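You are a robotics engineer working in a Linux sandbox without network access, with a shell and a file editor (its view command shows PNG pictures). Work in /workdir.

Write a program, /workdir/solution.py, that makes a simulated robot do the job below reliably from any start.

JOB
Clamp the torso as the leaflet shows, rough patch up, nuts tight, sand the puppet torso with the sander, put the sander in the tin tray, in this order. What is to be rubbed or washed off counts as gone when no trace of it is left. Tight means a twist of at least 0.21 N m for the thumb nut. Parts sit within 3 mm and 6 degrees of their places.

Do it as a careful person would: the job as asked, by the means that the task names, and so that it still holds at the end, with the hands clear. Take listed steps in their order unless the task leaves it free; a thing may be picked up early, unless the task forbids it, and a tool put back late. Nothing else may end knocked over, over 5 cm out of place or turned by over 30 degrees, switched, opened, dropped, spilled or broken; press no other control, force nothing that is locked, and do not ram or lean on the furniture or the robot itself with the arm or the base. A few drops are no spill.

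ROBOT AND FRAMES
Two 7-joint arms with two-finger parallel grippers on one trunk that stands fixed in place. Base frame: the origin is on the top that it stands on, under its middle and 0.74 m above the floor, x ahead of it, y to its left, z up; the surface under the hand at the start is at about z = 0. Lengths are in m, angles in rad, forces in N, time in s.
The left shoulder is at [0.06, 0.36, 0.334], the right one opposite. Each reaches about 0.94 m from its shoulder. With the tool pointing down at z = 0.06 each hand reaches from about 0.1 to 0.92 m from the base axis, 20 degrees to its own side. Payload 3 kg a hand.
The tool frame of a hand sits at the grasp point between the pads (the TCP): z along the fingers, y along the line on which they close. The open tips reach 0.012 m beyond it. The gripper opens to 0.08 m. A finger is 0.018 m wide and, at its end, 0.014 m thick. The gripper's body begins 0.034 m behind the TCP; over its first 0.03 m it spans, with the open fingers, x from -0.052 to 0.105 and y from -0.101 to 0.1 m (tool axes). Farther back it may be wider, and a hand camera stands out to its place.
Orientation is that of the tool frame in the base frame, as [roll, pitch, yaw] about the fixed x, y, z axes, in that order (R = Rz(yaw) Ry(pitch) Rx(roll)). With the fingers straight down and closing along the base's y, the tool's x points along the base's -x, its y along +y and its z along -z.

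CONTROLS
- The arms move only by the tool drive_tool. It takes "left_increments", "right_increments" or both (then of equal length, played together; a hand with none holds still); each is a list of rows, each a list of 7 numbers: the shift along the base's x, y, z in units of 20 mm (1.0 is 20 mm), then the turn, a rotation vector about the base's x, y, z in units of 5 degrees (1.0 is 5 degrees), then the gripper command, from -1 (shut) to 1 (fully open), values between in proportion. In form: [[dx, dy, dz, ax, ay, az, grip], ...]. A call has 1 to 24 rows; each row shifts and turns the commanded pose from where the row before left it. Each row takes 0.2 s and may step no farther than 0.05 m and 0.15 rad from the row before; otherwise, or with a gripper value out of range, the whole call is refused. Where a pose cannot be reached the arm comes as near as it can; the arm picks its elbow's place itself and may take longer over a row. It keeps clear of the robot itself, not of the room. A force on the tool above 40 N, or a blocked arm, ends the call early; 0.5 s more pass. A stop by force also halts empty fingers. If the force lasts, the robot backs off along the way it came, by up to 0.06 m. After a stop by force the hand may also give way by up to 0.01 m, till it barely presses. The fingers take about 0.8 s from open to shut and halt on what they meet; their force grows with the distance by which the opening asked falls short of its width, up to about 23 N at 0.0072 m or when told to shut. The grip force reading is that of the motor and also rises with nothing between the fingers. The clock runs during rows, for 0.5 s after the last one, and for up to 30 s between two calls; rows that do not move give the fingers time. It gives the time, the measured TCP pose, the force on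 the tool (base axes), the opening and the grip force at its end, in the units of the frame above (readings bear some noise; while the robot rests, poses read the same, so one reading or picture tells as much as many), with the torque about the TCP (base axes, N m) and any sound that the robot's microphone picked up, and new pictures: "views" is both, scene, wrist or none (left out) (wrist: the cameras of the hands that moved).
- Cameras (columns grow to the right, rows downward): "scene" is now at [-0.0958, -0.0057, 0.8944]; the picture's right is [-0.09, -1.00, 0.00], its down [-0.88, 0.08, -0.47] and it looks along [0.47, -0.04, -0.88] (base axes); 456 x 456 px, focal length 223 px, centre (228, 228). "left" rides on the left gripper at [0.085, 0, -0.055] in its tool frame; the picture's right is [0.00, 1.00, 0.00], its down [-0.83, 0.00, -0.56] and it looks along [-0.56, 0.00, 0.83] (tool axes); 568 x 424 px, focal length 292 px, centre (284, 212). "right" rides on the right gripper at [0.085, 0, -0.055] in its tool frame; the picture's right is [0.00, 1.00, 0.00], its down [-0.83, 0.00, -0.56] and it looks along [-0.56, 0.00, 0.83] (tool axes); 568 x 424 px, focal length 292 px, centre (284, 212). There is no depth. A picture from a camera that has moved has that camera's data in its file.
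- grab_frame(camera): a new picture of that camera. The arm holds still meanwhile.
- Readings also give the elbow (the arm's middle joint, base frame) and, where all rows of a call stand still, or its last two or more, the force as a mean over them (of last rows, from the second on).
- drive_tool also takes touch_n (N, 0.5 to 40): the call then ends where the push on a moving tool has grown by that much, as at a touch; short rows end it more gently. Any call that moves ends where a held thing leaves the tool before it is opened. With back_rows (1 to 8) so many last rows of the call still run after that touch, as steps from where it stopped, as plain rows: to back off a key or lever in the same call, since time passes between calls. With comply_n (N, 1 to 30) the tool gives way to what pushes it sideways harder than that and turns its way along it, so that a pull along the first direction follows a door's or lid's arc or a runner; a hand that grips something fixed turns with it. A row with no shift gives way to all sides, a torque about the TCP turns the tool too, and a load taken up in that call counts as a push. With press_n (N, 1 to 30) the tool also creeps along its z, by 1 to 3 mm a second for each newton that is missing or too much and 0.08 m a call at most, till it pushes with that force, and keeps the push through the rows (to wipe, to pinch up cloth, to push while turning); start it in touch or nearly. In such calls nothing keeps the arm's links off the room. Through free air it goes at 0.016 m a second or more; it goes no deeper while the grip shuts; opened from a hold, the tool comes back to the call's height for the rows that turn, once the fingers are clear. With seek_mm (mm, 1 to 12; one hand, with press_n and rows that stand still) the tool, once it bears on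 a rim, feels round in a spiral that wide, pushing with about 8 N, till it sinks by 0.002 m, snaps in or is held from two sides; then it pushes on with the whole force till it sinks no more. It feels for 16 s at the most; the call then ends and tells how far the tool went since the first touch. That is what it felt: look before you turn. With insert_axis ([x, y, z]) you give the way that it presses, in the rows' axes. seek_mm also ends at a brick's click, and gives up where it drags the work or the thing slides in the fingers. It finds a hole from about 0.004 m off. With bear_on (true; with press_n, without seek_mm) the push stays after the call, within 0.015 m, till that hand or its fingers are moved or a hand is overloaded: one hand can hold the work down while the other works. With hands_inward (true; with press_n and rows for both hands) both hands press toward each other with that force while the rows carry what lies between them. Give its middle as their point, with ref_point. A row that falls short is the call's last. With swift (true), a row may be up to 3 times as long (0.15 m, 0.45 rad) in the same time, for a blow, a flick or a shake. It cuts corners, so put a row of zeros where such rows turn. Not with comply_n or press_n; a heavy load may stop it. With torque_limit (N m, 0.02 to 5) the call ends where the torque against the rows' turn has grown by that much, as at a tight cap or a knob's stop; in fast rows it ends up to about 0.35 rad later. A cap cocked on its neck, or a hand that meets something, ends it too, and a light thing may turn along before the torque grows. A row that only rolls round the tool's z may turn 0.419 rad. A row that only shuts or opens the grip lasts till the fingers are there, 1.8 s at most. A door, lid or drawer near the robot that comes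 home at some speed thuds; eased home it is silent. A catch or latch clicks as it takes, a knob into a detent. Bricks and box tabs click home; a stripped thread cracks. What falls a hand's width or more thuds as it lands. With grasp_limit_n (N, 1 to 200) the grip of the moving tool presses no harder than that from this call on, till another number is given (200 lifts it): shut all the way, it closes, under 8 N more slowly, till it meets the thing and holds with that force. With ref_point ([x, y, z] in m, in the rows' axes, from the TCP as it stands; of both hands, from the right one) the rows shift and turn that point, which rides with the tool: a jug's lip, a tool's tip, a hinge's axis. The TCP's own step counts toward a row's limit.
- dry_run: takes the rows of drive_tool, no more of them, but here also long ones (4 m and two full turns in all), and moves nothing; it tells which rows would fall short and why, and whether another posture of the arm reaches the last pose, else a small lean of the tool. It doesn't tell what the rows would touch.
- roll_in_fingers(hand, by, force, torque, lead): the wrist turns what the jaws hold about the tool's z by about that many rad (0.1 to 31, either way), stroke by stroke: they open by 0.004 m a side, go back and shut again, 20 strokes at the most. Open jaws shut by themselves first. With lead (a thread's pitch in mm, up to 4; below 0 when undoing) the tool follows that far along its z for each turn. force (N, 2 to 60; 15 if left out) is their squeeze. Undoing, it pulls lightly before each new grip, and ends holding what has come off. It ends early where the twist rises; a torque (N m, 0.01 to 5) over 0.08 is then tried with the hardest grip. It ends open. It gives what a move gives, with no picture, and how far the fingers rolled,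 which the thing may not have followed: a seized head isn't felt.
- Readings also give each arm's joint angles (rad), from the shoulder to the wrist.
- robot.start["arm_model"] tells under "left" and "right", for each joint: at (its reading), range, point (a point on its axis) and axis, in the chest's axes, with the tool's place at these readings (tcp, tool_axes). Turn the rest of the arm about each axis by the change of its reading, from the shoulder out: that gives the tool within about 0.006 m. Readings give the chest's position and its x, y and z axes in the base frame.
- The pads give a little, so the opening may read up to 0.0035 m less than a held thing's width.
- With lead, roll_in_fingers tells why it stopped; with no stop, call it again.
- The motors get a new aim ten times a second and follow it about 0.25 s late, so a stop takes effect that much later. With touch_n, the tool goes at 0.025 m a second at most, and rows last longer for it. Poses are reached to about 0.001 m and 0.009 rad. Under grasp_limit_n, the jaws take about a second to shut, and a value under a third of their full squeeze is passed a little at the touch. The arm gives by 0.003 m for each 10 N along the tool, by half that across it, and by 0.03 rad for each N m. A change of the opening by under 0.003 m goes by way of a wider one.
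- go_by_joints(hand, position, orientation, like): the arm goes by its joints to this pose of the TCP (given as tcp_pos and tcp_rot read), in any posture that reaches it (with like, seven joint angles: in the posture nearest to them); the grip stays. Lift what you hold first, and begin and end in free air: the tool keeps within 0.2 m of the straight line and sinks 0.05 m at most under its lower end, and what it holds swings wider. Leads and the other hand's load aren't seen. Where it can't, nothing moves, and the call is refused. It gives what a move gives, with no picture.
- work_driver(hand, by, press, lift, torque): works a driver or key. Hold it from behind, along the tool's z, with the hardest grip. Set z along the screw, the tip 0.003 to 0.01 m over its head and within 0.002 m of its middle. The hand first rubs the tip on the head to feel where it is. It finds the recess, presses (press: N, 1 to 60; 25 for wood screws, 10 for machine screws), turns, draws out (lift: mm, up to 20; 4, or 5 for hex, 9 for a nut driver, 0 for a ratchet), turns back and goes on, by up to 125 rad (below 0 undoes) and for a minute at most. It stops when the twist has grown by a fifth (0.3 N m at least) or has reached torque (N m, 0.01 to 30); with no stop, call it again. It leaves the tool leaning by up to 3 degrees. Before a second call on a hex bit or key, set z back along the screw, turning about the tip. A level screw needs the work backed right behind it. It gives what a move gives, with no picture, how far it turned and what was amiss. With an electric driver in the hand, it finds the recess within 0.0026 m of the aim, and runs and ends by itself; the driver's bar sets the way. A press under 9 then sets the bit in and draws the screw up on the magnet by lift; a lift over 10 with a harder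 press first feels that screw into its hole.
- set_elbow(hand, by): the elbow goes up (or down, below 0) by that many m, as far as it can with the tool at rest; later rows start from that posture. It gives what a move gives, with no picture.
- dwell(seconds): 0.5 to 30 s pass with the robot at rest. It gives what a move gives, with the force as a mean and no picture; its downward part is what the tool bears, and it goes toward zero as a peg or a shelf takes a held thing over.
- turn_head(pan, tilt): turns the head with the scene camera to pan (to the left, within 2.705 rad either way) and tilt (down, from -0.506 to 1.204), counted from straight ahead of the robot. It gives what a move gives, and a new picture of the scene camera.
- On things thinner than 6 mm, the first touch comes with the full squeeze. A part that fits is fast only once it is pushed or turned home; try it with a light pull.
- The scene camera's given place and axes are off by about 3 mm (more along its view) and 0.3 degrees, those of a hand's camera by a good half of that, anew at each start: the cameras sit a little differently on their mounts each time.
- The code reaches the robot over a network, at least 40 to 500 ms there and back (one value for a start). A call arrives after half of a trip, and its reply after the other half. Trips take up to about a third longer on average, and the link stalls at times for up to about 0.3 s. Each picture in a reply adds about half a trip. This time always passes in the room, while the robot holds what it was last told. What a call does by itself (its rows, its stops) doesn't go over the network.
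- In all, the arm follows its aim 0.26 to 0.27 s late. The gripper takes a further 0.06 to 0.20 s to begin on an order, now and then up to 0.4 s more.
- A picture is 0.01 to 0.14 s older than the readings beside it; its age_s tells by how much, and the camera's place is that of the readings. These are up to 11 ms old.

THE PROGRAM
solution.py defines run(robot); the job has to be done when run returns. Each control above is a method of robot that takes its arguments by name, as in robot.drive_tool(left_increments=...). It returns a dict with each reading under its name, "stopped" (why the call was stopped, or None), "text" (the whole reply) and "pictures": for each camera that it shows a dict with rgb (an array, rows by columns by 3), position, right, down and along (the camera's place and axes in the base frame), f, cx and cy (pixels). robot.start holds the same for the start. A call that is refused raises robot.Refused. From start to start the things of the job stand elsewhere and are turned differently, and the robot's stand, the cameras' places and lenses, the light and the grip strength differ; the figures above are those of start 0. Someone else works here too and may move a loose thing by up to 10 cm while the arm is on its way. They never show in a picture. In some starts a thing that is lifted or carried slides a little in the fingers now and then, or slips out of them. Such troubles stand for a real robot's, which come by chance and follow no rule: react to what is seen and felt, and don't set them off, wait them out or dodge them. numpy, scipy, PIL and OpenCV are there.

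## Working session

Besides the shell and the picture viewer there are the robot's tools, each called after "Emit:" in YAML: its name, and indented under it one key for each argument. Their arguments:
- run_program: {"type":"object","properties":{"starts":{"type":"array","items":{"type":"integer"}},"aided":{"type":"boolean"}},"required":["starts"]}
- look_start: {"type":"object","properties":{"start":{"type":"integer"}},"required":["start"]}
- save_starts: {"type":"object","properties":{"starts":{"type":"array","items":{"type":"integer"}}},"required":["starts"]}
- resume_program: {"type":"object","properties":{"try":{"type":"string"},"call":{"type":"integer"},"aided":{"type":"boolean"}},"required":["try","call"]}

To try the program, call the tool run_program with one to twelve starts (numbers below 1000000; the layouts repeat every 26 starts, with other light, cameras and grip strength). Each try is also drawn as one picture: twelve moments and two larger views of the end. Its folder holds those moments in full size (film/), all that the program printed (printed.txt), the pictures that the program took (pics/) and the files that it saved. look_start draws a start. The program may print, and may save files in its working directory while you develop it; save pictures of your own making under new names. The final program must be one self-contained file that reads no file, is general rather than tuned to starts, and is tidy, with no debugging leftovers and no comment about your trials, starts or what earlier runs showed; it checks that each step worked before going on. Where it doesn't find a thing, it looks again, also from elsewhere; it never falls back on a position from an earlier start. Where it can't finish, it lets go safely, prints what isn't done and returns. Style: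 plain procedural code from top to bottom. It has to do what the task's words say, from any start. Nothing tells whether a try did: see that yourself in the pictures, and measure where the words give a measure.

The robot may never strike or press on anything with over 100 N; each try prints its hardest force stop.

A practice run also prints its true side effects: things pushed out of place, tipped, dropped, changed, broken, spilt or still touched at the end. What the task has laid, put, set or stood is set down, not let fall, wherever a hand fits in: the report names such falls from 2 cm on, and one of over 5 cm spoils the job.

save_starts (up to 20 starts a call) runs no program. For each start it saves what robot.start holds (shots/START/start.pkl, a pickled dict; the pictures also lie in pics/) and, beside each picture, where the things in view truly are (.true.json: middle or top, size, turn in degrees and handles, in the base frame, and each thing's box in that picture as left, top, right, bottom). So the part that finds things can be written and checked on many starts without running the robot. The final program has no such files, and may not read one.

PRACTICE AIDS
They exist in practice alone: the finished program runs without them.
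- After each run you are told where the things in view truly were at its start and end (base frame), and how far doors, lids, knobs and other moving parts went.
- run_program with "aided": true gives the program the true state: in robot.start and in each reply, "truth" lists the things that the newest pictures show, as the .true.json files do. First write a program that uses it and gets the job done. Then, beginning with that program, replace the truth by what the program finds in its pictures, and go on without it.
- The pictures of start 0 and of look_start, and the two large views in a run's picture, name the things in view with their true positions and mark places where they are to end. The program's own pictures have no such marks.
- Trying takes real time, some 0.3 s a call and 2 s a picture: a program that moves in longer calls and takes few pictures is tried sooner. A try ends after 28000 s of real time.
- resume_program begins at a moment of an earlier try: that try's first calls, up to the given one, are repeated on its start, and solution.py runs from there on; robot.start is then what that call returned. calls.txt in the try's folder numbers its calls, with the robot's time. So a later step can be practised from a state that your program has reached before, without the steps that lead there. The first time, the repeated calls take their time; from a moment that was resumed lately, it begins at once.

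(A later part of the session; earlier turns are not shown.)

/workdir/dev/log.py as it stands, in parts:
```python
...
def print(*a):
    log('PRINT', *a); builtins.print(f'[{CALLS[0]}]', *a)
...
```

```bash
cd /workdir && sed -n 1400,1770p solution.py
```

```text
        raise Setback('the place to set it down is not free')
    let_go(robot, hand, goal)


def free_places(hand, count=2500):
    """Poses on the open bench for the held part, the way up that the hold allows and with room for the hand, the better ones first."""
    name, in_hand = state['held'][hand]
    shape, random = shape_of(name), state['random']
    places = random.uniform([0.18, -0.5, -np.pi], [0.68, 0.5, np.pi], (count, 3))
    lie = min((lying(name, lie[0]) for lie in LIES[kind_of(name)]), key=lambda lie: (lie @ inverse(in_hand))[2, 2] - 0.3 * lie[2, 2])
    poses = np.array([flat_pose(x, y, 0, yaw) for x, y, yaw in places]) @ lie
    points = apply(poses, surface_points(shape)[0])
    room = np.minimum(room_around(points * [1, 1, 0], state['things']), np.minimum(*ball_clearances(hand, points, 0.015)))
    for point, normal in state['edges']:
        room = np.minimum(room, ((points - point) @ normal).min(1) - 0.03)
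    poses, room = poses[room > 0.012], room[room > 0.012]
    tools = poses @ inverse(in_hand)
    cost = (crowding(name, tools, np.full(len(tools), finger_gap(hand) + 0.014)) + hand_tightness(hand, tools)
            - 40 * np.minimum(room, 0.05) + 4 * np.linalg.norm(poses[:, :2, 3] - OPEN_BENCH, axis=1) + random.uniform(0, 1.5, len(room)))
    return poses[np.argsort(cost)[:min(80, np.isfinite(cost).sum())]]


def set_aside(robot, hand, grasps=None, goal_lists=()):
    """Sets the held part down on a free place from which it can well be taken again."""
    name, in_hand = state['held'][hand]
    places = free_places(hand)
    if not len(places):
        let_go_on_the_spot(robot)
        forget(name)
        raise Setback(f'there is no free place for the {name}')
    cost = postures(hand, [carrying_route(name, place, inverse(in_hand)) for place in places])[1].min(1) + np.arange(len(places)) / 40
    best = np.argsort(cost)[:8]
    for i in best:
        state['things'][name] = places[i]
        cost[i] += min(20, best_grasp(name, grasps or working_grasps(name), goal_lists[:1])[0])
        del state['things'][name]
    place = carry(robot, hand, places[best], cost[best])
    measure_load(hand, look(robot, hand))
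    set_down(robot, hand, place)


def clear_hands(robot):
    """Brings the working hand up and sets down what it holds."""
    hand = state['working']
    state['aim'][hand] = tool_pose(hand)
    if hand not in state['held'] and state['opening'][hand] == 0:
        set_grip(robot, hand, finger_gap(hand) + 0.014)
    rise(robot, hand, SAFE_HEIGHT + 0.03, raised if hand in state['held'] else backed)
    if hand in state['held']:
        set_aside(robot, hand)


def let_go_on_the_spot(robot):
    """Lowers what is still held till it bears on something, and leaves it there."""
    for hand in list(state['held']):
        lower(robot, hand, tool_pose(hand)[2, 3], 3)
        let_go(robot, hand, load_pose(hand))


# ---------------------------------------------------------------- the steps of the job

# Where the parts belong in the jig's frame.
PLACES = {'cradle': (-0.045, 0, 0.018), 'torso': (0.0042, 0, 0.052), 'bar': (-0.045, 0, 0.0525),
          'first nut': (-0.045, -0.042, 0.0785), 'second nut': (-0.045, 0.042, 0.0785)}
STUD_TOP = 0.092
FIRST_TURN, STROKE, SPARE_TURN = 1.2, 2.7, 0.25
TIGHT, MOST_TWIST = 0.25, 0.7
CHEST = (0.025, 0, 0.0234)
MOST_BUMPS = 4


def place_of(name):
    return state['things']['jig'] @ pose(PLACES[name])


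def refit_jig(view):
    """Each hand sees the jig at a slightly different place; takes it as this view shows it."""
    last = state['things']['jig']
    jig, share = max((fit(SHAPES['jig'], start, [view], FLAT, (4, 3, 2, 1.5), others_than('jig'))
                      for start in (last, state['calibrated'].get(view['camera'], last))), key=lambda result: result[1])
    if share > SEEN:
        state['things']['jig'] = jig


def look_at_jig(robot):
    view = look_down_on(robot, apply(state['things']['jig'], (-0.01, 0, 0.05)), 0.25, state['calibrated'] or HANDS)
    if view is None:
        raise Setback('no hand gets a view of the jig')
    return view


def line_up(robot, hand, on_jig, height):
    """Holds the part exactly that high over a pose in the jig's frame, judging part and jig from the same picture."""
    for number in range(7):
        view = look(robot, hand)
        if not measure_load(hand, view):
            raise Setback('the part is not seen in the fingers as it should be')
        refit_jig(view)
        wanted = raised(state['things']['jig'] @ on_jig, height)
        if is_near(load_pose(hand), wanted, 0.0004 + 0.00015 * number, 0.005 + 0.002 * number):
            return
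        if is_near(load_pose(hand), wanted, 0.004, 0.1):
            bring_to(robot, hand, raised(wanted, 0.01))
        bring_to(robot, hand, wanted)
    raise Setback('the part could not be lined up with the jig')


def is_in_place(name, view):
    """Whether the view shows the part at its place on the jig."""
    refit_jig(view)
    is_nut = kind_of(name) == 'nut'
    freedom = (0.001, 0.001, 0.005, 0, 0, 0.3) if is_nut else (0.003, 0.003, 0.003, 0.05, 0.05, 0.05)
    starts = [state['things'][name] @ flat_pose(0, 0, 0, yaw) for yaw in ((0, 0.35, -0.35) if is_nut else (0,))]
    T, share = max((fit(shape_of(name), start, [view], freedom, others=others_than(name)) for start in starts), key=lambda result: result[1])
    if share < 0.5 or is_other_way_round(name, view, T):
        forget(name)
        return False
    state['things'][name] = T
    return any(is_near(T, goal, 0.003, 0.6 if is_nut else 0.1) for goal in equivalents(name, place_of(name)))


def is_on_jig(robot, name):
    """Whether the part is at its place already; looks there only if that is about where it was last."""
    last = state['things'][name][:3, 3] if name in state['things'] else state['last places'].get(name)
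    if last is None or np.linalg.norm((last - place_of(name)[:3, 3])[:2]) > 0.045:
        return False
    state['things'].setdefault(name, place_of(name))
    return is_in_place(name, look_at_jig(robot))


def put_on_jig(robot, name):
    """Lays the torso in the cradle, or slides the cradle or the bar down the studs."""
    if is_on_jig(robot, name):
        return
    hand = take(robot, name, working_grasps(name), equivalents(name, place_of(name)))
    on_jig = inverse(state['things']['jig']) @ carry(robot, hand, equivalents(name, place_of(name)))
    height = 0.025 if name == 'torso' else STUD_TOP + 0.003 - PLACES[name][2]
    for aside in (0, 0.0014, -0.0014, 0):
        line_up(robot, hand, pose((0, aside, 0)) @ on_jig, height)
        start = tool_pose(hand)[2, 3]
        seat = start - height if name == 'torso' else max(start - height, STUD_TOP - 0.034 + 0.0015)
        end = seat - (0 if name == 'cradle' else 0.003)
        while tool_pose(hand)[2, 3] > seat + 0.0015 and lower(robot, hand, tool_pose(hand)[2, 3] - end) > 0.001:
            pass
        if tool_pose(hand)[2, 3] < seat + 0.007:
            let_go(robot, hand, state['things']['jig'] @ on_jig)
            if not is_in_place(name, look(robot, hand)):
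                raise Setback(f'the {name} is not seen at its place')
            return
        rise(robot, hand, start + 0.003)
    raise Setback(f'the {name} does not go down to its place')


def nut_goals(name):
    return [raised(place_of(name), 0.01) @ flat_pose(0, 0, 0, yaw) for yaw in np.arange(12) * np.pi / 6]


def start_nut(robot, name):
    """Feels the nut onto its stud and starts it on the thread."""
    hand = take(robot, name, working_grasps(name), nut_goals(name))
    on_jig = inverse(state['things']['jig']) @ carry(robot, hand, nut_goals(name), spin=FIRST_TURN + SPARE_TURN)
    for _ in range(3):
        line_up(robot, hand, on_jig, STUD_TOP + 0.003 - on_jig[2, 3])
        drive(robot, hand, [STILL] * 4, press_n=5, seek_mm=3)
        if load_pose(hand)[2, 3] < STUD_TOP - 0.0035:
            drive(robot, hand, [(np.zeros(3), -FIRST_TURN / 8 * UP)] * 8, press_n=3, torque_limit=0.15)
            let_go(robot, hand, load_pose(hand))
            return
        rise(robot, hand, tool_pose(hand)[2, 3] + 0.008)
    raise Setback(f'the {name} does not go onto its stud')


def stroke_routes(name):
    """The ways for a hand to come down round the nut on its stud and to turn it by one stroke."""
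    tools = [tool_down(apply(place_of(name), (0, 0, 0.0165)), yaw) for yaw in np.arange(12) * np.pi / 6]
    return [[raised(T, 0.05), *(T @ pose(turn=(0, 0, angle)) for angle in np.linspace(0, STROKE, 4))] for T in tools]


def roll(robot, hand, angle, **options):
    """Turns the upright tool on the spot, clockwise as seen from above. Returns whether the twist stopped it."""
    count = int(abs(angle) / 0.3) + 1
    stopped = drive(robot, hand, [(np.zeros(3), -angle / count * UP)] * count, **options)
    if stopped and 'torque' not in stopped:
        raise Setback(f'the {hand} hand met something while it turned')
    return bool(stopped)


def tighten(robot, name, tight_strokes):
    """Turns the nut stroke by stroke till two strokes in a row have met more twist than the job asks for.

    Some last strokes then draw it up till the fingers slip on it; the weaker the grip, the more of them.
    """
    for hand in by_ease(state['calibrated'] or HANDS, stroke_routes(name)):
        number = begin_route(robot, hand, stroke_routes(name), spin=STROKE + SPARE_TURN)
        if number is not None:
            break
    else:
        raise Setback(f'no arm found a way to the {name}')
    set_grip(robot, hand, 0.048)
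    refit_jig(look(robot, hand))
    start = stroke_routes(name)[number][1]
    go(robot, hand, raised(start, 0.025))
    if lower(robot, hand, 0.025) < 0.02:
        raise Setback(f'the fingers do not go round the {name}')
    go(robot, hand, start)
    for _ in range(35):
        set_grip(robot, hand, 0)
        last_strokes = 2 if state['reading'][hand + '_gripper_force'] > 26 else 6
        if abs(finger_gap(hand) - 0.031) > 0.007:
            forget(name)
            del state['last places'][name]
            raise Setback(f'the {name} is not on its stud')
        stopped = roll(robot, hand, STROKE, torque_limit=TIGHT if tight_strokes < 2 else MOST_TWIST)
        tight_strokes = tight_strokes + 1 if stopped or tight_strokes >= 2 else 0
        set_grip(robot, hand, 0.048)
        if tight_strokes >= 2 + last_strokes:
            rise(robot, hand, SAFE_HEIGHT + 0.025)
            state['things'][name] = place_of(name)
            if not is_in_place(name, look(robot, hand)):
                raise Setback(f'the {name} is not seen at its place')
            return
        roll(robot, hand, -turn_of(inverse(start) @ tool_pose(hand))[2])
    raise Setback(f'the {name} does not get tight')


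def screw_on(robot, name, tight_strokes=0):
    if name not in state['things']:
        is_on_jig(robot, name)
    if name not in state['things'] or np.linalg.norm((state['things'][name] - place_of(name))[:2, 3]) > 0.005:
        start_nut(robot, name)
        tight_strokes = 0
    tighten(robot, name, tight_strokes)


def centre_torso(robot):
    """The torso has some play along its axis. Checks that it has not crept, or nudges it back with the shut fingertips."""
    for _ in range(4):
        view = look_at_jig(robot)
        refit_jig(view)
        hand, place = view['camera'], place_of('torso')
        T, share = fit(SHAPES['torso'], place, [view], (0.003, 0.001, 0.001, 0.02, 0.02, 0.02), others=others_than('torso'))
        if share < 0.5:
            raise Setback('the torso is not seen in the clamp')
        state['things']['torso'], crept = T, (inverse(place) @ T)[0, 3]
        if abs(crept) < 0.002:
            return
        routes = [[place @ tool_down((np.sign(crept) * x, 0, z), yaw) for x, z in ((0.102, 0.09), (0.102, 0.016), (0.091, 0.016))]
                  for yaw in (np.pi / 2, -np.pi / 2)]
        number = begin_route(robot, hand, routes)
        if number is not None:
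            set_grip(robot, hand, 0)
            if lower(robot, hand, 0.074) > 0.07:
                go(robot, hand, routes[number][2])
                go(robot, hand, routes[number][1])
            rise(robot, hand, SAFE_HEIGHT + 0.03)
    raise Setback('the torso does not sit at its place')


def sanding_goals():
    return [place_of('torso') @ flat_pose(*CHEST, yaw) for yaw in (np.pi / 2, -np.pi / 2)]


def tray_goals():
    return [state['things']['tray'] @ flat_pose(0, 0, 0.004, yaw) for yaw in np.arange(12) * np.pi / 6]


def sand(robot):
    """Strokes the chest lengthwise with light pressure till the patch is gone, and then some more."""
    hand = take(robot, 'sander', working_grasps('sander'), sanding_goals(), tray_goals())
    goal = carry(robot, hand, sanding_goals())
    measure_load(hand, look(robot, hand))
    stroke, clean_looks = 0.0075 * place_of('torso')[:3, 0], 0
    for _ in range(12):
        bring_to(robot, hand, raised(goal, 0.008))
        if not 0.002 < lower(robot, hand, 0.015, 2) < 0.014:
            raise Setback('the sander does not meet the chest where it should')
        drive(robot, hand, [STILL] * 2, press_n=3)
        drive(robot, hand, [(way * stroke, np.zeros(3)) for way in (1, 1, -1, -1, -1, -1, 1, 1) * 3], press_n=3)
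        rise(robot, hand, tool_pose(hand)[2, 3] + 0.09)
        go(robot, hand, state['aim'][hand] @ pose((-0.03, 0, 0)))
        view = look(robot, hand)
        measure_load(hand, view)
        clean_looks = 0 if rough_area(view, state['things']['torso']) > 2.5 else clean_looks + 1
        if clean_looks == 3:
            return
    raise Setback('the rough patch still shows')


def put_sander_away(robot):
    if 'tray' not in state['things']:
        find(robot, ['tray'])
    grasps = working_grasps('sander', leans=(0, -0.3, -0.6, 0.3))
    for hand, (name, in_hand) in list(state['held'].items()):
        if rate_goals(hand, name, [inverse(in_hand)], tray_goals())[0] > 8:
            set_aside(robot, hand, grasps, [tray_goals()])
    hand = next(iter(state['held'])) if state['held'] else take(robot, 'sander', grasps, tray_goals())
    for _ in range(4):
        goal = carry(robot, hand, tray_goals())
        view = look(robot, hand)
        measure_load(hand, view)
        tray, share = fit(SHAPES['tray'], state['things']['tray'], [view], FLAT, others=others_than('tray'))
        if share > SEEN and is_near(tray, state['things']['tray'], 0.008, 0.1):
            state['things']['tray'] = tray
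            break
        if look_again('tray', view):
            break
        if 'tray' not in state['things']:
            find(robot, ['tray'])
    else:
        raise Setback('the tray is not found under the sander')
    set_down(robot, hand, min(tray_goals(), key=lambda T: gap_between(T, goal)[1]))
    if not look_again('sander', look(robot, hand)):
        raise Setback('the sander is not seen in the tray')


def find_everything(robot):
    survey_room(robot)
    choose_resting_postures()
    find(robot, ['jig', 'cradle', 'bar', 'sander', 'tray', 'torso', 'rest', 'first nut', 'second nut'])


def park_both(robot):
    for hand in HANDS:
        park(robot, hand)


STEPS = [('find the things', find_everything),
         ('put the cradle on the studs', put_on_jig, 'cradle'),
         ('lay the torso in the cradle', put_on_jig, 'torso'),
         ('put the bar over the torso', put_on_jig, 'bar'),
         ('screw the first nut on', screw_on, 'first nut'),
         ('screw the second nut on', screw_on, 'second nut'),
         ('retighten the first nut', screw_on, 'first nut', 2),
         ('check the torso in the clamp', centre_torso),
         ('sand the rough patch', sand),
         ('put the sander in the tray', put_sander_away),
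         ('check the torso again', centre_torso),
         ('take the hands clear', park_both)]


def carry_out(robot, title, step, *arguments, attempts=10):
    """Does one step, trying again after a setback. Returns whether it is done."""
    for attempt in range(attempts):
        try:
            if attempt:
                clear_hands(robot)
            step(robot, *arguments)
            return True
        except (Setback, robot.Refused) as setback:
            print(f'Setback in "{title}": {setback}')
            if state['bumps'] >= MOST_BUMPS:
                break
    return False


def run(robot):
    state.update({'arm_model': robot.start['arm_model'], 'reading': robot.start, 'edges': None, 'leaflet': None,
                  'things': {}, 'held': {}, 'last places': {}, 'disturbed': set(), 'failed grasps': [], 'calibrated': {},
                  'working': 'left', 'opening': dict.fromkeys(HANDS, 0.08), 'resting': dict.fromkeys(HANDS, FOLDED),
                  'refused postures': {hand: [] for hand in HANDS}, 'bumps': 0, 'bench tint': {},
                  'camera_error': dict.fromkeys((*HANDS, 'scene'), np.eye(4)), 'random': np.random.default_rng(0)})
    state['aim'] = {hand: tool_pose(hand) for hand in HANDS}
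    for number, step in enumerate(STEPS):
        if not carry_out(robot, *step):
            if not carry_out(robot, 'set down what is held', clear_hands):
                carry_out(robot, 'let go', let_go_on_the_spot, attempts=1)
            print('Not done: ' + '; '.join(title for title, *_ in STEPS[number:]))
            return
    print('The torso is clamped and sanded, and the sander is in the tray.')
```

```bash
cd /workdir && python3 - <<'E'
import ast,re,collections
src=open('solution.py').read()
t=ast.parse(src)
names=[]
for n in t.body:
    if isinstance(n,(ast.FunctionDef,ast.ClassDef)): names.append(n.name)
    elif isinstance(n,ast.Assign):
        for tg in n.targets:
            for x in ast.walk(tg):
                if isinstance(x,ast.Name): names.append(x.id)
for nm in names:
    c=len(re.findall(r'\b'+nm+r'\b',src))
    if c<2: print('unused',nm)
print(max(len(l) for l in src.splitlines()))
print([w for w in ('open(','pickle','truth','np.save','imwrite') if w in src])
E
python3 -m pyflakes solution.py 2>&1 | head; cp solution.py /tmp/final_v1.py; rm -rf /tmp/dev_backup_ctx8; cp -r dev /tmp/dev_backup_ctx8
```

```text
unused force_on
142
[]
python3.13: No module named pyflakes
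```

Emit:
run_program:
  starts: [200,201,202,203,204,205,206,207,208,209,210,211]
  aided: false

```text
start 200: the program ran to its end; ended at 868 s after 486 calls; force stops 0; side effects: none; picture: runs/065_start200/film.png
truly, at the start (base frame, m): waist cradle middle [0.321, 0.089, 0.017], turned -67.0 degrees; puppet torso middle [0.612, 0.21, 0.024], turned -53.0 degrees; clamp bar middle [0.166, -0.128, 0.013], turned -147.0 degrees; thumb nut middle [0.347, -0.351, 0.009], turned -165.0 degrees; thumb nut middle [0.306, -0.298, 0.009], turned -101.0 degrees; sander middle [0.217, -0.249, 0.016], turned -149.0 degrees; jig tray top [0.418, -0.465, 0.004], turned -104.0 degrees; leaflet middle [0.625, -0.201, 0.133], turned -99.0 degrees; torso rest middle [0.542, 0.144, 0.014], turned -96.0 degrees; tin tray middle [0.418, -0.465, 0.009], turned -104.0 degrees
truly, at the end (base frame, m): waist cradle middle [0.357, -0.081, 0.035], turned -100.0 degrees; puppet torso middle [0.349, -0.13, 0.052], turned -99.0 degrees; clamp bar middle [0.356, -0.081, 0.065], turned -99.0 degrees; thumb nut middle [0.398, -0.088, 0.086], turned 168.0 degrees; thumb nut middle [0.315, -0.074, 0.086], turned -132.0 degrees; sander middle [0.417, -0.466, 0.02], turned -74.0 degrees; jig tray top [0.418, -0.465, 0.004], turned -104.0 degrees
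Setback in "put the cradle on the studs": the cradle slipped out of the fingers
The torso is clamped and sanded, and the sander is in the tray.

start 201: the program ran to its end; ended at 881 s after 496 calls; force stops 0; side effects: none; picture: runs/065_start201/film.png
truly, at the start (base frame, m): waist cradle middle [0.174, 0.051, 0.017], turned 98.0 degrees; puppet torso middle [0.336, 0.295, 0.023], turned -139.0 degrees; clamp bar middle [0.195, -0.287, 0.013], turned -160.0 degrees; thumb nut middle [0.113, -0.109, 0.009], turned 119.0 degrees; thumb nut middle [0.315, -0.311, 0.009], turned -72.0 degrees; sander middle [0.277, -0.163, 0.016], turned -118.0 degrees; jig tray top [0.436, -0.357, 0.004], turned -121.0 degrees; leaflet middle [0.625, -0.06, 0.133], turned -99.0 degrees; torso rest middle [0.506, 0.257, 0.014], turned -99.0 degrees; tin tray middle [0.436, -0.357, 0.009], turned -121.0 degrees
truly, at the end (base frame, m): waist cradle middle [0.357, 0.061, 0.035], turned 81.0 degrees; puppet torso middle [0.349, 0.012, 0.052], turned -99.0 degrees; clamp bar middle [0.357, 0.061, 0.065], turned 81.0 degrees; thumb nut middle [0.315, 0.067, 0.086], turned -163.0 degrees; thumb nut middle [0.398, 0.054, 0.086], turned -71.0 degrees; sander middle [0.436, -0.359, 0.02], turned -61.0 degrees; jig tray top [0.436, -0.357, 0.004], turned -121.0 degrees
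The torso is clamped and sanded, and the sander is in the tray.

start 202: the program ran to its end; ended at 1199 s after 547 calls; force stops 0; side effects: none; picture: runs/065_start202/film.png
truly, at the start (base frame, m): waist cradle middle [0.142, 0.007, 0.017], turned -48.0 degrees; puppet torso middle [0.233, 0.226, 0.031], turned -83.0 degrees; clamp bar middle [0.397, -0.282, 0.013], turned -177.0 degrees; thumb nut middle [0.357, -0.424, 0.009], turned -134.0 degrees; thumb nut middle [0.346, -0.36, 0.009], turned 6.0 degrees; sander middle [0.153, -0.144, 0.016], turned 5.0 degrees; jig tray top [0.571, -0.305, 0.004], turned -75.0 degrees; leaflet middle [0.534, 0.05, 0.133], turned -54.0 degrees; tin tray middle [0.571, -0.305, 0.009], turned -75.0 degrees; torso rest middle [0.233, 0.226, 0.014], turned -83.0 degrees
truly, at the end (base frame, m): waist cradle middle [0.26, -0.055, 0.035], turned -54.0 degrees; puppet torso middle [0.289, -0.096, 0.052], turned -55.0 degrees; clamp bar middle [0.26, -0.055, 0.065], turned -54.0 degrees; thumb nut middle [0.294, -0.03, 0.086], turned -119.0 degrees; thumb nut middle [0.225, -0.079, 0.086], turned -28.0 degrees; sander middle [0.572, -0.303, 0.02], turned 17.0 degrees; jig tray top [0.571, -0.305, 0.004], turned -75.0 degrees
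The torso is clamped and sanded, and the sander is in the tray.

start 203: the program ran to its end; ended at 958 s after 538 calls; force stops 0; side effects: none; picture: runs/065_start203/film.png
truly, at the start (base frame, m): waist cradle middle [0.204, 0.076, 0.017], turned -29.0 degrees; puppet torso middle [0.385, 0.282, 0.023], turned -138.0 degrees; clamp bar middle [0.203, -0.284, 0.013], turned 20.0 degrees; thumb nut middle [0.236, -0.191, 0.009], turned 75.0 degrees; sander middle [0.142, -0.126, 0.016], turned 42.0 degrees; jig tray top [0.48, -0.429, 0.004], turned -79.0 degrees; leaflet middle [0.623, -0.119, 0.133], turned -97.0 degrees; torso rest middle [0.506, 0.186, 0.014], turned -99.0 degrees; tin tray middle [0.48, -0.429, 0.009], turned -79.0 degrees
truly, at the end (base frame, m): waist cradle middle [0.357, -0.011, 0.035], turned -100.0 degrees; puppet torso middle [0.349, -0.059, 0.052], turned -99.0 degrees; clamp bar middle [0.357, -0.01, 0.065], turned -99.0 degrees; thumb nut middle [0.398, -0.017, 0.086], turned 133.0 degrees; thumb nut middle [0.315, -0.004, 0.086], turned 16.0 degrees; sander middle [0.481, -0.43, 0.02], turned -49.0 degrees; jig tray top [0.48, -0.429, 0.004], turned -79.0 degrees
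The torso is clamped and sanded, and the sander is in the tray.

start 204: the program ran to its end; ended at 871 s after 471 calls; force stops 0; side effects: none; picture: runs/065_start204/film.png
truly, at the start (base frame, m): waist cradle middle [0.168, 0.057, 0.017], turned 157.0 degrees; puppet torso middle [0.418, 0.409, 0.028], turned 90.0 degrees; clamp bar middle [0.341, -0.187, 0.013], turned -103.0 degrees; thumb nut middle [0.129, -0.155, 0.009], turned -24.0 degrees; thumb nut middle [0.258, -0.221, 0.009], turned -15.0 degrees; sander middle [0.193, -0.059, 0.016], turned 95.0 degrees; jig tray top [0.412, -0.377, 0.004], turned -71.0 degrees; leaflet middle [0.62, -0.066, 0.133], turned -97.0 degrees; torso rest middle [0.467, 0.325, 0.014], turned -78.0 degrees
truly, at the end (base frame, m): waist cradle middle [0.357, 0.06, 0.035], turned 81.0 degrees; puppet torso middle [0.349, 0.011, 0.052], turned -99.0 degrees; clamp bar middle [0.357, 0.06, 0.065], turned -99.0 degrees; thumb nut middle [0.315, 0.067, 0.086], turned -104.0 degrees; thumb nut middle [0.398, 0.054, 0.086], turned -14.0 degrees; sander middle [0.414, -0.378, 0.02], turned -41.0 degrees; jig tray top [0.412, -0.377, 0.004], turned -71.0 degrees
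The torso is clamped and sanded, and the sander is in the tray.

start 205: the program ran to its end; ended at 1292 s after 606 calls; force stops 1, the hardest at 40 N; side effects: none; picture: runs/065_start205/film.png
truly, at the start (base frame, m): waist cradle middle [0.155, 0.06, 0.017], turned 126.0 degrees; puppet torso middle [0.158, 0.177, 0.028], turned 17.0 degrees; clamp bar middle [0.285, -0.311, 0.013], turned -42.0 degrees; thumb nut middle [0.375, -0.251, 0.009], turned 122.0 degrees; thumb nut middle [0.347, -0.435, 0.009], turned -36.0 degrees; sander middle [0.158, -0.175, 0.016], turned -80.0 degrees; jig tray top [0.598, -0.297, 0.004], turned -31.0 degrees; leaflet middle [0.551, 0.029, 0.133], turned -55.0 degrees; tin tray middle [0.598, -0.297, 0.009], turned -31.0 degrees
truly, at the end (base frame, m): waist cradle middle [0.259, -0.054, 0.035], turned 126.0 degrees; puppet torso middle [0.289, -0.095, 0.052], turned -54.0 degrees; clamp bar middle [0.26, -0.055, 0.065], turned -54.0 degrees; thumb nut middle [0.294, -0.03, 0.086], turned 125.0 degrees; thumb nut middle [0.225, -0.079, 0.086], turned 4.0 degrees; sander middle [0.599, -0.296, 0.02], turned 29.0 degrees; jig tray top [0.598, -0.297, 0.004], turned -31.0 degrees
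Setback in "screw the second nut on": the right hand met something while it turned
The torso is clamped and sanded, and the sander is in the tray.

start 206: the program ran to its end; ended at 862 s after 491 calls; force stops 0; side effects: none; picture: runs/065_start206/film.png
truly, at the start (base frame, m): waist cradle middle [0.145, -0.117, 0.017], turned 16.0 degrees; puppet torso middle [0.06, 0.172, 0.023], turned -177.0 degrees; clamp bar middle [0.434, -0.332, 0.013], turned 123.0 degrees; thumb nut middle [0.319, -0.266, 0.009], turned -37.0 degrees; thumb nut middle [0.426, -0.247, 0.009], turned -79.0 degrees; sander middle [0.223, -0.284, 0.016], turned 28.0 degrees; jig tray top [0.598, -0.333, 0.004], turned -34.0 degrees; leaflet middle [0.534, 0.05, 0.133], turned -54.0 degrees; tin tray middle [0.598, -0.333, 0.009], turned -34.0 degrees
truly, at the end (base frame, m): puppet torso middle [0.289, -0.095, 0.052], turned -54.0 degrees; clamp bar middle [0.259, -0.055, 0.065], turned 126.0 degrees; thumb nut middle [0.294, -0.03, 0.086], turned 1.0 degrees; thumb nut middle [0.225, -0.079, 0.086], turned -60.0 degrees; sander middle [0.596, -0.332, 0.02], turned -4.0 degrees; jig tray top [0.598, -0.333, 0.004], turned -34.0 degrees
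The torso is clamped and sanded, and the sander is in the tray.

start 207: the program ran to its end; ended at 1135 s after 572 calls; force stops 0; side effects: none; picture: runs/065_start207/film.png
truly, at the start (base frame, m): waist cradle middle [0.084, -0.126, 0.017], turned -138.0 degrees; puppet torso middle [0.074, 0.166, 0.023], turned -65.0 degrees; clamp bar middle [0.337, -0.483, 0.013], turned 53.0 degrees; thumb nut middle [0.328, -0.248, 0.009], turned 113.0 degrees; thumb nut middle [0.182, -0.249, 0.009], turned 36.0 degrees; sander middle [0.407, -0.242, 0.016], turned 31.0 degrees; jig tray top [0.549, -0.39, 0.004], turned -70.0 degrees; leaflet middle [0.534, 0.05, 0.133], turned -54.0 degrees; tin tray middle [0.549, -0.39, 0.009], turned -70.0 degrees
truly, at the end (base frame, m): waist cradle middle [0.26, -0.055, 0.035], turned 126.0 degrees; puppet torso middle [0.289, -0.096, 0.052], turned -54.0 degrees; clamp bar middle [0.26, -0.055, 0.065], turned 126.0 degrees; thumb nut middle [0.294, -0.03, 0.086], turned 124.0 degrees; thumb nut middle [0.225, -0.079, 0.086], turned -41.0 degrees; sander middle [0.55, -0.389, 0.02], turned -12.0 degrees; jig tray top [0.549, -0.39, 0.004], turned -70.0 degrees
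Setback in "put the cradle on the studs": the left hand could not get into place
The torso is clamped and sanded, and the sander is in the tray.

start 208: the program ran to its end; ended at 1030 s after 537 calls; force stops 0; side effects: none; picture: runs/065_start208/film.png
truly, at the start (base frame, m): waist cradle middle [0.262, 0.109, 0.017], turned -71.0 degrees; puppet torso middle [0.419, 0.271, 0.031], turned -96.0 degrees; clamp bar middle [0.151, -0.12, 0.013], turned 132.0 degrees; sander middle [0.24, -0.214, 0.016], turned 145.0 degrees; jig tray top [0.386, -0.406, 0.004], turned -67.0 degrees; leaflet middle [0.623, -0.128, 0.133], turned -98.0 degrees; torso rest middle [0.419, 0.272, 0.014], turned -96.0 degrees
truly, at the end (base frame, m): puppet torso middle [0.349, -0.058, 0.052], turned -99.0 degrees; clamp bar middle [0.357, -0.011, 0.065], turned 81.0 degrees; sander middle [0.387, -0.403, 0.02], turned 173.0 degrees; jig tray top [0.386, -0.406, 0.004], turned -67.0 degrees
Setback in "put the cradle on the studs": the cradle slipped out of the fingers
The torso is clamped and sanded, and the sander is in the tray.

start 209: the program ran to its end; ended at 1497 s after 697 calls; force stops 0; side effects: none; picture: runs/065_start209/film.png
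truly, at the start (base frame, m): waist cradle middle [0.078, -0.103, 0.017], turned 142.0 degrees; puppet torso middle [0.116, 0.12, 0.03], turned 175.0 degrees; clamp bar middle [0.354, -0.278, 0.013], turned 0.0 degrees; thumb nut middle [0.193, -0.181, 0.009], turned 114.0 degrees; thumb nut middle [0.119, -0.211, 0.009], turned 118.0 degrees; sander middle [0.255, -0.432, 0.016], turned -114.0 degrees; jig tray top [0.548, -0.288, 0.004], turned -68.0 degrees; leaflet middle [0.534, 0.05, 0.133], turned -54.0 degrees; tin tray middle [0.548, -0.288, 0.009], turned -68.0 degrees
truly, at the end (base frame, m): waist cradle middle [0.259, -0.055, 0.035], turned -55.0 degrees; puppet torso middle [0.288, -0.095, 0.052], turned -54.0 degrees; clamp bar middle [0.259, -0.056, 0.065], turned 126.0 degrees; thumb nut middle [0.294, -0.03, 0.086], turned 119.0 degrees; thumb nut middle [0.225, -0.079, 0.086], turned -92.0 degrees; sander middle [0.549, -0.288, 0.02], turned 172.0 degrees; jig tray top [0.548, -0.288, 0.004], turned -68.0 degrees
Setback in "put the bar over the torso": the bar slipped out of the fingers
Setback in "screw the second nut on": the part could not be lined up with the jig
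Setback in "screw the second nut on": the part could not be lined up with the jig
The torso is clamped and sanded, and the sander is in the tray.

start 210: the program ran to its end; ended at 954 s after 506 calls; force stops 0; side effects: none; picture: runs/065_start210/film.png
truly, at the start (base frame, m): waist cradle middle [0.129, -0.072, 0.017], turned 161.0 degrees; puppet torso middle [0.239, 0.307, 0.025], turned 125.0 degrees; clamp bar middle [0.296, -0.303, 0.013], turned -118.0 degrees; thumb nut middle [0.291, -0.382, 0.009], turned 22.0 degrees; thumb nut middle [0.389, -0.209, 0.009], turned 91.0 degrees; sander middle [0.484, -0.16, 0.016], turned 51.0 degrees; jig tray top [0.465, -0.307, 0.004], turned -87.0 degrees; leaflet middle [0.534, 0.05, 0.133], turned -54.0 degrees; tin tray middle [0.465, -0.307, 0.009], turned -87.0 degrees; torso rest middle [0.211, 0.214, 0.014], turned -71.0 degrees
truly, at the end (base frame, m): waist cradle middle [0.26, -0.055, 0.035], turned 126.0 degrees; puppet torso middle [0.289, -0.096, 0.052], turned -54.0 degrees; clamp bar middle [0.259, -0.055, 0.065], turned -54.0 degrees; thumb nut middle [0.225, -0.079, 0.086], turned 63.0 degrees; thumb nut middle [0.294, -0.03, 0.086], turned 91.0 degrees; sander middle [0.467, -0.308, 0.02], turned 3.0 degrees; jig tray top [0.465, -0.307, 0.004], turned -87.0 degrees
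The torso is clamped and sanded, and the sander is in the tray.

start 211: the program ran to its end; ended at 1301 s after 726 calls; force stops 13, the hardest at 40 N; side effects: none; picture: runs/065_start211/film.png
truly, at the start (base frame, m): waist cradle middle [0.183, 0.121, 0.017], turned 30.0 degrees; puppet torso middle [0.342, 0.308, 0.023], turned -79.0 degrees; clamp bar middle [0.108, -0.203, 0.013], turned -123.0 degrees; thumb nut middle [0.134, -0.124, 0.009], turned 1.0 degrees; sander middle [0.342, -0.258, 0.016], turned -27.0 degrees; jig tray top [0.31, -0.416, 0.004], turned -60.0 degrees; leaflet middle [0.554, -0.13, 0.133], turned -99.0 degrees; torso rest middle [0.435, 0.186, 0.014], turned -99.0 degrees; tin tray middle [0.31, -0.416, 0.009], turned -60.0 degrees
truly, at the end (base frame, m): waist cradle middle [0.286, -0.011, 0.035], turned -99.0 degrees; puppet torso middle [0.278, -0.059, 0.052], turned -99.0 degrees; clamp bar middle [0.285, -0.01, 0.065], turned -99.0 degrees; thumb nut middle [0.245, -0.004, 0.086], turned 96.0 degrees; thumb nut middle [0.328, -0.017, 0.086], turned -10.0 degrees; sander middle [0.342, -0.258, 0.016], turned -27.0 degrees; jig tray top [0.31, -0.416, 0.004], turned -60.0 degrees; leaflet middle [0.558, -0.129, 0.133], turned -100.0 degrees; tin tray middle [0.31, -0.416, 0.009], turned -60.0 degrees
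Setback in "put the cradle on the studs": the cradle slipped out of the fingers
Setback in "screw the first nut on": the left hand met something while it turned
Setback in "screw the first nut on": the left hand met something while it turned
Setback in "retighten the first nut": the left hand met something while it turned
Setback in "retighten the first nut": the left hand met something while it turned
Setback in "retighten the first nut": the left hand met something while it turned
Setback in "retighten the first nut": the left hand met something while it turned
Setback in "retighten the first nut": the left hand met something while it turned
Setback in "retighten the first nut": the left hand met something while it turned
Setback in "retighten the first nut": the left hand met something while it turned
Setback in "retighten the first nut": the left hand met something while it turned
Setback in "retighten the first nut": the left hand met something while it turned
Setback in "retighten the first nut": the left hand met something while it turned
Not done: retighten the first nut; check the torso in the clamp; sand the rough patch; put the sander in the tray; check the torso again; take the hands clear
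```

```bash
cd /workdir && ls runs/065_start211 runs/065_start211/film && ls runs/065_start211/pics | head -100 | tr '\n' ' ' && grep -n -i "force\|stop" runs/065_start211/calls.txt | head -40; head -5 runs/065_start211/calls.txt
```

```text
runs/065_start211:
calls.txt
film
film.png
pics
printed.txt
solution.py

runs/065_start211/film:
00_0s.png
01_44s.png
02_94s.png
03_136s.png
04_198s.png
05_306s.png
06_447s.png
07_686s.png
08_805s.png
09_944s.png
10_1166s.png
11_1301s.png
000_left.json 000_left.png 000_right.json 000_right.png 000_scene.json 000_scene.png 010_left.json 010_left.png 015_left.json 015_left.png 024_right.json 024_right.png 030_right.json 030_right.png 034_right.json 034_right.png 037_right.json 037_right.png 046_right.json 046_right.png 050_right.json 050_right.png 057_right.json 057_right.png 066_right.json 066_right.png 075_right.json 075_right.png 079_right.json 079_right.png 086_right.json 086_right.png 091_right.json 091_right.png 094_right.json 094_right.png 103_right.json 103_right.png 111_right.json 111_right.png 114_right.json 114_right.png 121_right.json 121_right.png 127_right.json 127_right.png 130_right.json 130_right.png 135_right.json 135_right.png 140_right.json 140_right.png 153_left.json 153_left.png 156_left.json 156_left.png 159_left.json 159_left.png 166_left.json 166_left.png 169_left.json 169_left.png 176_left.json 176_left.png 181_left.json 181_left.png 192_left.json 192_left.png 195_left.json 195_left.png 202_left.json 202_left.png 206_left.json 206_left.png 209_left.json 209_left.png 214_left.json 214_left.png 218_left.json 218_left.png 222_left.json 222_left.png 228_left.json 228_left.png 232_left.json 232_left.png 241_left.json 241_left.png 245_left.json 245_left.png 249_left.json 249_left.png 255_left.json 255_left.png 261_left.json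 261_left.png 264_left.json 264_left.png 270_left.json 270_left.png 1 2.2 s go_by_joints
2 3.5 s go_by_joints
3 5.0 s go_by_joints
4 6.3 s go_by_joints
5 7.9 s go_by_joints
```

View /workdir/runs/065_start211/film.png

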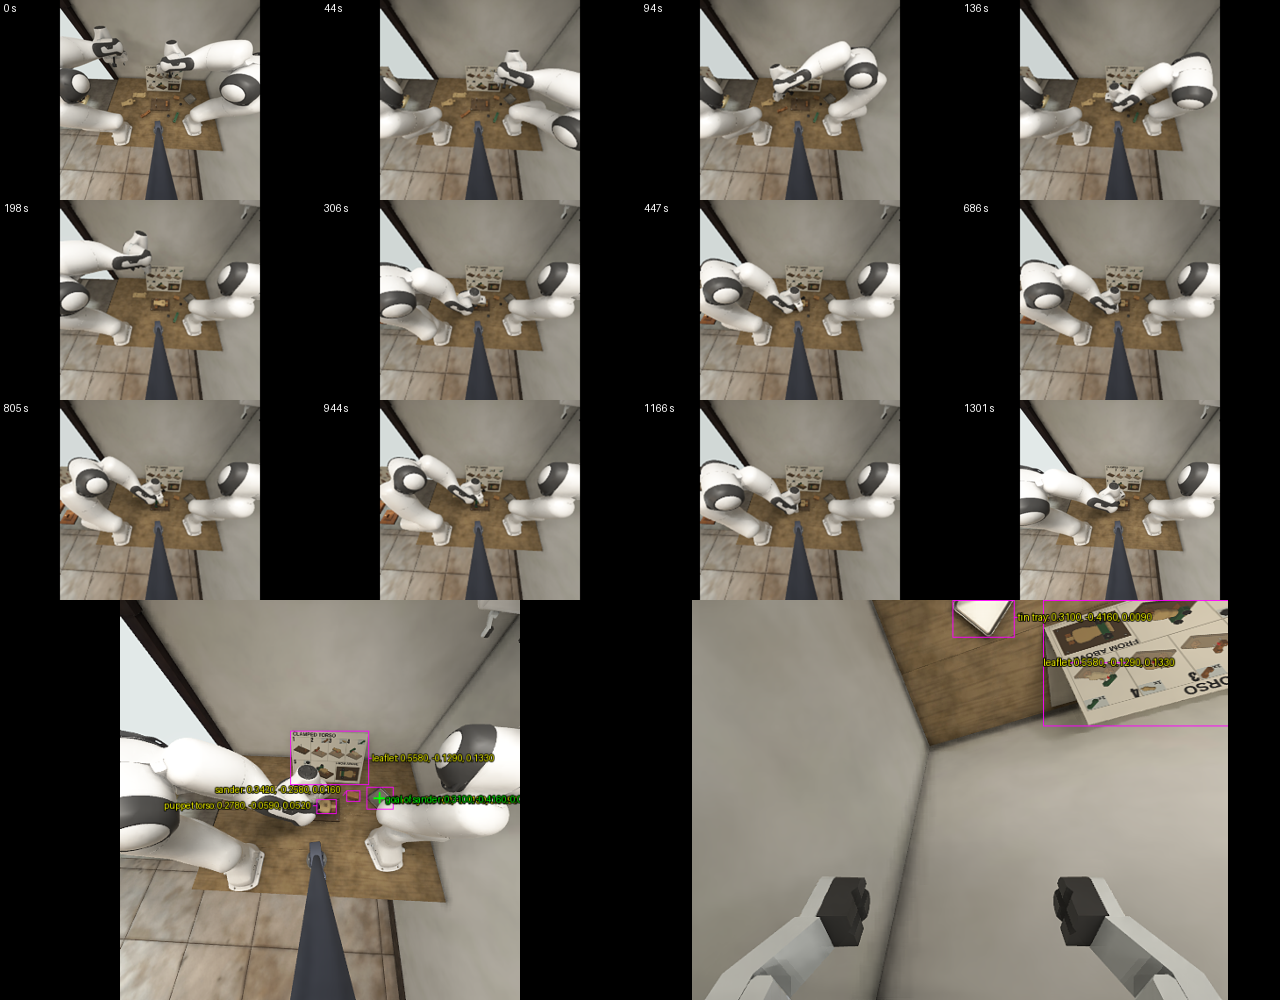

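```bash
cd /workdir && cat dev/log.py && cat build.sh && cat /tmp/nut.py && ./build.sh && awk '{print $1,$2,$4}' runs/065_start211/calls.txt | sed -n 255,420p | tr '\n' ';'
```

```text
# ---- development logging
import pickle, time, traceback, builtins
np.set_printoptions(precision=1, suppress=True, linewidth=200)
LOG = open('log.txt', 'w'); CALLS = [0]; NV = [0]; SETBACKS = []
def log(*a):
    builtins.print(f'[{CALLS[0]}]', *a, file=LOG, flush=True)
def print(*a):
    log('PRINT', *a); builtins.print(f'[{CALLS[0]}]', *a)
def show(T): return f'{T[:3,3]*1000} r{np.degrees(turn_of(T))}'
def truth_of(r):
    t = r.get('truth') or []
    return t['things'] if isinstance(t, dict) else t
class Spy:
    def __init__(self, robot): self.robot = robot; self.start = robot.start; self.Refused = robot.Refused
    def __getattr__(self, name):
        def call(**kw):
            try: r = getattr(self.robot, name)(**kw); CALLS[0] += 1
            except self.Refused as e:
                log('REFUSED', name, e); raise
            if name == 'grab_frame':
                NV[0] += 1; c = kw['camera']
                pickle.dump({'pic': r['pictures'][c], 'truth': r.get('truth'), 'r': {k: v for k, v in state['reading'].items() if k not in ('pictures', 'text', 'truth')},
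                             'hand': c, 'state': {k: state[k] for k in ('things', 'held', 'camera_error', 'edges', 'leaflet', 'disturbed', 'bench tint')}}, open(f'v{NV[0]:03d}.pkl', 'wb'))
                state['truth'] = truth_of(r); log(f'v{NV[0]:03d}', c)
            else:
                h = kw.get('hand') or ('left' if 'left_increments' in kw else 'right' if 'right_increments' in kw else None)
                t = r['text'].split('\n'); i = [k for k, l in enumerate(t) if l.startswith('head pan')]
                extra = ' / '.join(l for l in t[i[0] + 1:] if 'mean force' not in l and 'stops so far' not in l)[:260].replace('the force on the tool changed by as much as was asked', 'TOUCH').split('; the commanded pose')[0] if i else ''
                if h and state.get('leaflet') is not None:
                    q = np.array(r[h + '_joint angles']); room = clearances(h, q)[0][0]; dq = np.abs(q - joints(h))[:6].max()
                    if h in state['held'] and r[h + '_tcp_pos'][2] > 0.33: log('HIGH', h, state['held'][h][0], round(r[h + '_tcp_pos'][2] * 1000))
                    if room < 0.025: log('NEAR', h, name, round(room * 1000))
                    if name == 'drive_tool' and dq > 0.8: log('SWING', h, (q - joints(h)) * 10, q * 10, round(room * 1000))
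                opts = {k: v for k, v in kw.items() if k in ('touch_n', 'press_n', 'seek_mm', 'by', 'torque', 'torque_limit', 'comply_n')}
                if h and (name != 'go_by_joints' or extra.strip() or np.abs(np.array(r[h + '_joint angles']) - kw['like']).max() > 0.35 or r[h + '_tcp_pos'][2] < 0.125): log(' ', name[:5], h[0], opts or '', np.array(r[h + '_tcp_pos']) * 1000, 'F', np.array(r[h + '_force']), 'gap', round(r[h + '_finger_gap'] * 1000, 1), *(['tq', r[h + '_ft_torque'][2], 'grip', r[h + '_gripper_force'], [t['yaw'] for t in truth_of(r) if t['name'] == 'thumb nut' and t['centre'][2] > 0.05]] if 'torque_limit' in kw else []), extra, f"UNLIKE {np.array(r[h + '_joint angles'])} {np.array(kw['like'])}" if 'like' in kw and np.abs(np.array(r[h + '_joint angles']) - kw['like']).max() > 0.35 else '')
                elif extra.strip(): log(' ', name, extra)
            return r
        return call
def wrap(name, describe):
    f = globals()[name]
    def g(*a, **k):
        r = f(*a, **k); log(name, describe(r, *a, **k)); return r
    globals()[name] = g
TRUE = {'cradle': 'waist cradle', 'bar': 'clamp bar', 'torso': 'puppet torso', 'nut': 'thumb nut', 'sander': 'sander', 'tray': 'tin tray', 'rest': 'torso rest'}
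def versus(name, T):
    L = [t for t in state.get('truth') or [] if t['name'] == TRUE.get(kind_of(name))]
    if T is None or not L: return ''
    c = apply(T, (shape_of(name)['vertices'].min(0) + shape_of(name)['vertices'].max(0)) / 2)
    t = min(L, key=lambda t: np.linalg.norm(t['centre'] - c))
    return f"err {(c - t['centre']) * 1000} yaw {np.degrees(yaw_of(T)):.0f}/{t['yaw']} tilt {np.degrees(np.arccos(np.clip(T[2, 2], -1, 1))):.0f}/{t['tilt']}"
_sl = search_lie
def search_lie(name, view, like, lie, freedom, hints):
    r = _sl(name, view, like, lie, freedom, hints)
    if name in state['disturbed'] and r[0] > 0.4: log('   lie', lie[2, :3], round(float(r[0]), 2), 'T' * (freedom == TILTED))
    return r
_search = search
def search(name, view, expected=None):
    r = _search(name, view, expected)
    if r[0] > 0.4 or expected is not None: log('search', name, round(float(r[0]), 2), '' if r[1] is None else show(r[1]), versus(name, r[1]) if expected is not None else '')
    return r
_fit = fit; SH = [0]
def fit(*a, **k):
    r = _fit(*a, **k); SH[0] = round(float(r[1]), 2); SH.append(SH[0]); return r
_ml = measure_load
def measure_load(hand, view):
    name, H = state['held'][hand]; del SH[1:]; ok = _ml(hand, view); H2 = state['held'][hand][1]
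    log('load', name, ok, len(SH) - 1, max(SH[1:], default=0), 'moved', show(H2 @ inverse(H)), versus(name, load_pose(hand))); return ok
wrap('best_grasp', lambda r, name, g, *a: f'{name} n={len(g[0])} cost {r[0]:.1f} {r[1]}')
wrap('calibrate', lambda r, robot, hand: f"{hand} {SH[0]} jig {show(state['things']['jig'])} cam {show(state['camera_error'][hand])}")
_ps = rough_area
def rough_area(v, T):
    r = _ps(v, T)
    if T[2, 3] > 0.045: log('rough_area', r, [(t['centre'], t['yaw']) for t in state.get('truth') or [] if t['name'] == 'puppet torso'])
    return r
wrap('refit_jig', lambda r, v: f"{SH[-2:]} {show(state['things']['jig'])}")
_cp = is_in_place
def is_in_place(name, view):
    del SH[1:]; r = _cp(name, view)
    if name in state['things']: log('check', name, r, SH[1], max(SH[2:]), show(inverse(state['things']['jig']) @ state['things'][name]), versus(name, state['things'][name]))
    return r
_ct = centre_torso
def centre_torso(robot):
    _ct(robot); log('centred', SH[0], show(inverse(state['things']['jig']) @ state['things']['torso']), versus('torso', state['things']['torso']))
_co = carry_out
def carry_out(robot, title, step, *a, **k):
    log('=====', title, 't', state['reading']['time_s'], 'cpu', round(time.process_time()))
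    pickle.dump({k: v for k, v in state.items() if k != 'reading'}, open(f'state{CALLS[0]}.pk', 'wb'))
    return _co(robot, title, step, *a, **k)
_run = run
def run(robot):
    try: _run(Spy(robot))
    except Exception: print(traceback.format_exc())
def restore(robot, f):
    state['disturbed'] = set(); state['bumps'] = 0; state['bench tint'] = dict.fromkeys(HANDS, np.array([0.19, 0.34])); state['refused postures'] = {h: [] for h in HANDS}; state.update(pickle.load(open(f, 'rb'))); state['reading'] = robot.start; state['aim'] = {h: tool_pose(h) for h in HANDS}

STEPS = [(t, globals()[f.__name__], *a) for t, f, *a in STEPS]
#!/bin/bash
cd /workdir; if [ "$1" = final ]; then cat dev/p[0-9]*.py > solution.py; else cat dev/p[0-9]*.py dev/log.py "$@" > solution.py; fi; python3 -m py_compile solution.py && wc -l solution.py
import re,sys,glob
for d in sorted(glob.glob(f'runs/{sys.argv[1]}_start*')):
    L=open(d+'/log.txt').read().split('\n'); out=[]; n=0; g=[]
    for l in L:
        if '=====' in l and 'nut' in l: out.append('\n   '+l.split('===== ')[1][:14]+':'); n=0
        m=re.search(r"'torque_limit': (0\.\d+)\}.*tq (\S+) grip (\S+) (\[.*?\])(.*)",l)
        if m and m[1]!='0.15':
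            n+=1; g.append(float(m[3])); st='T' if 'torque grew' in m[5] else 'F' if 'force' in m[5] else ''
            if st or m[1]=='0.7': out.append(f" #{n}{st} {m[2]} {m[4].replace('.0','').replace(' ','')}")
    if g: print(d,'grip',min(g),sorted(g)[len(g)//2],max(g),''.join(out))
1866 solution.py
255 388.3 drive_tool;256 390.1 drive_tool;257 391.1 dwell;258 391.2 grab_frame;259 393.5 go_by_joints;260 395.5 go_by_joints;261 396.5 dwell;262 396.6 grab_frame;263 398.3 go_by_joints;264 399.4 dwell;265 399.4 grab_frame;266 401.1 go_by_joints;267 402.0 go_by_joints;268 403.0 dwell;269 403.1 grab_frame;270 409.8 drive_tool;271 412.0 drive_tool;272 413.6 drive_tool;273 414.8 drive_tool;274 417.8 go_by_joints;275 419.2 drive_tool;276 420.2 dwell;277 420.3 grab_frame;278 421.6 go_by_joints;279 424.0 drive_tool;280 424.9 go_by_joints;281 426.7 drive_tool;282 429.3 drive_tool;283 431.3 drive_tool;284 433.9 drive_tool;285 435.7 drive_tool;286 438.3 drive_tool;287 439.9 drive_tool;288 442.3 drive_tool;289 444.1 drive_tool;290 446.6 drive_tool;291 448.6 drive_tool;292 451.0 drive_tool;293 452.8 drive_tool;294 455.4 drive_tool;295 457.5 drive_tool;296 460.1 drive_tool;297 461.9 drive_tool;298 464.5 drive_tool;299 466.5 drive_tool;300 469.1 drive_tool;301 470.7 drive_tool;302 473.3 drive_tool;303 475.0 drive_tool;304 477.4 drive_tool;305 479.2 drive_tool;306 481.8 drive_tool;307 483.8 drive_tool;308 486.3 drive_tool;309 487.9 drive_tool;310 490.5 drive_tool;311 492.5 drive_tool;312 494.9 drive_tool;313 496.6 drive_tool;314 499.2 drive_tool;315 501.6 drive_tool;316 504.0 drive_tool;317 505.8 drive_tool;318 508.4 drive_tool;319 510.6 drive_tool;320 512.9 drive_tool;321 514.5 drive_tool;322 517.2 drive_tool;323 519.4 drive_tool;324 521.8 drive_tool;325 523.6 drive_tool;326 526.1 drive_tool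;327 528.6 drive_tool;328 530.9 drive_tool;329 532.7 drive_tool;330 535.3 drive_tool;331 537.1 drive_tool;332 539.5 drive_tool;333 541.2 drive_tool;334 543.2 drive_tool;335 545.2 drive_tool;336 547.0 drive_tool;337 548.8 drive_tool;338 549.7 drive_tool;339 551.5 drive_tool;340 552.3 drive_tool;341 554.0 drive_tool;342 558.6 drive_tool;343 560.2 drive_tool;344 562.8 drive_tool;345 564.6 drive_tool;346 568.3 drive_tool;347 569.9 drive_tool;348 572.3 drive_tool;349 574.1 drive_tool;350 576.2 drive_tool;351 577.8 drive_tool;352 579.1 drive_tool;353 582.2 go_by_joints;354 583.9 go_by_joints;355 585.2 drive_tool;356 586.3 dwell;357 586.4 grab_frame;358 587.8 go_by_joints;359 590.2 drive_tool;360 591.0 go_by_joints;361 592.8 drive_tool;362 593.6 drive_tool;363 595.2 drive_tool;364 596.0 drive_tool;365 597.8 drive_tool;366 598.7 drive_tool;367 600.5 drive_tool;368 601.3 drive_tool;369 603.1 drive_tool;370 606.8 drive_tool;371 608.8 drive_tool;372 611.2 drive_tool;373 613.0 drive_tool;374 617.2 drive_tool;375 619.0 drive_tool;376 621.5 drive_tool;377 623.3 drive_tool;378 627.9 drive_tool;379 629.7 drive_tool;380 632.2 drive_tool;381 634.0 drive_tool;382 638.6 drive_tool;383 640.6 drive_tool;384 643.0 drive_tool;385 644.8 drive_tool;386 649.8 drive_tool;387 651.4 drive_tool;388 654.0 drive_tool;389 655.7 drive_tool;390 658.1 drive_tool;391 660.5 drive_tool;392 661.7 drive_tool;393 665.0 go_by_joints;394 666.8 go_by_joints;395 668.1 drive_tool;396 669.2 dwell;397 669.2 grab_frame;398 670.7 go_by_joints;399 673.0 drive_tool;400 673.9 go_by_joints;401 675.5 drive_tool;402 676.3 drive_tool;403 677.9 drive_tool;404 678.7 drive_tool;405 680.4 drive_tool;406 681.3 drive_tool;407 683.0 drive_tool;408 683.8 drive_tool;409 685.6 drive_tool;410 689.4 drive_tool;411 691.2 drive_tool;412 693.8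 drive_tool;413 695.5 drive_tool;414 699.5 drive_tool;415 701.1 drive_tool;416 703.5 drive_tool;417 705.2 drive_tool;418 709.0 drive_tool;419 711.5 drive_tool;420 713.8 drive_tool;
```

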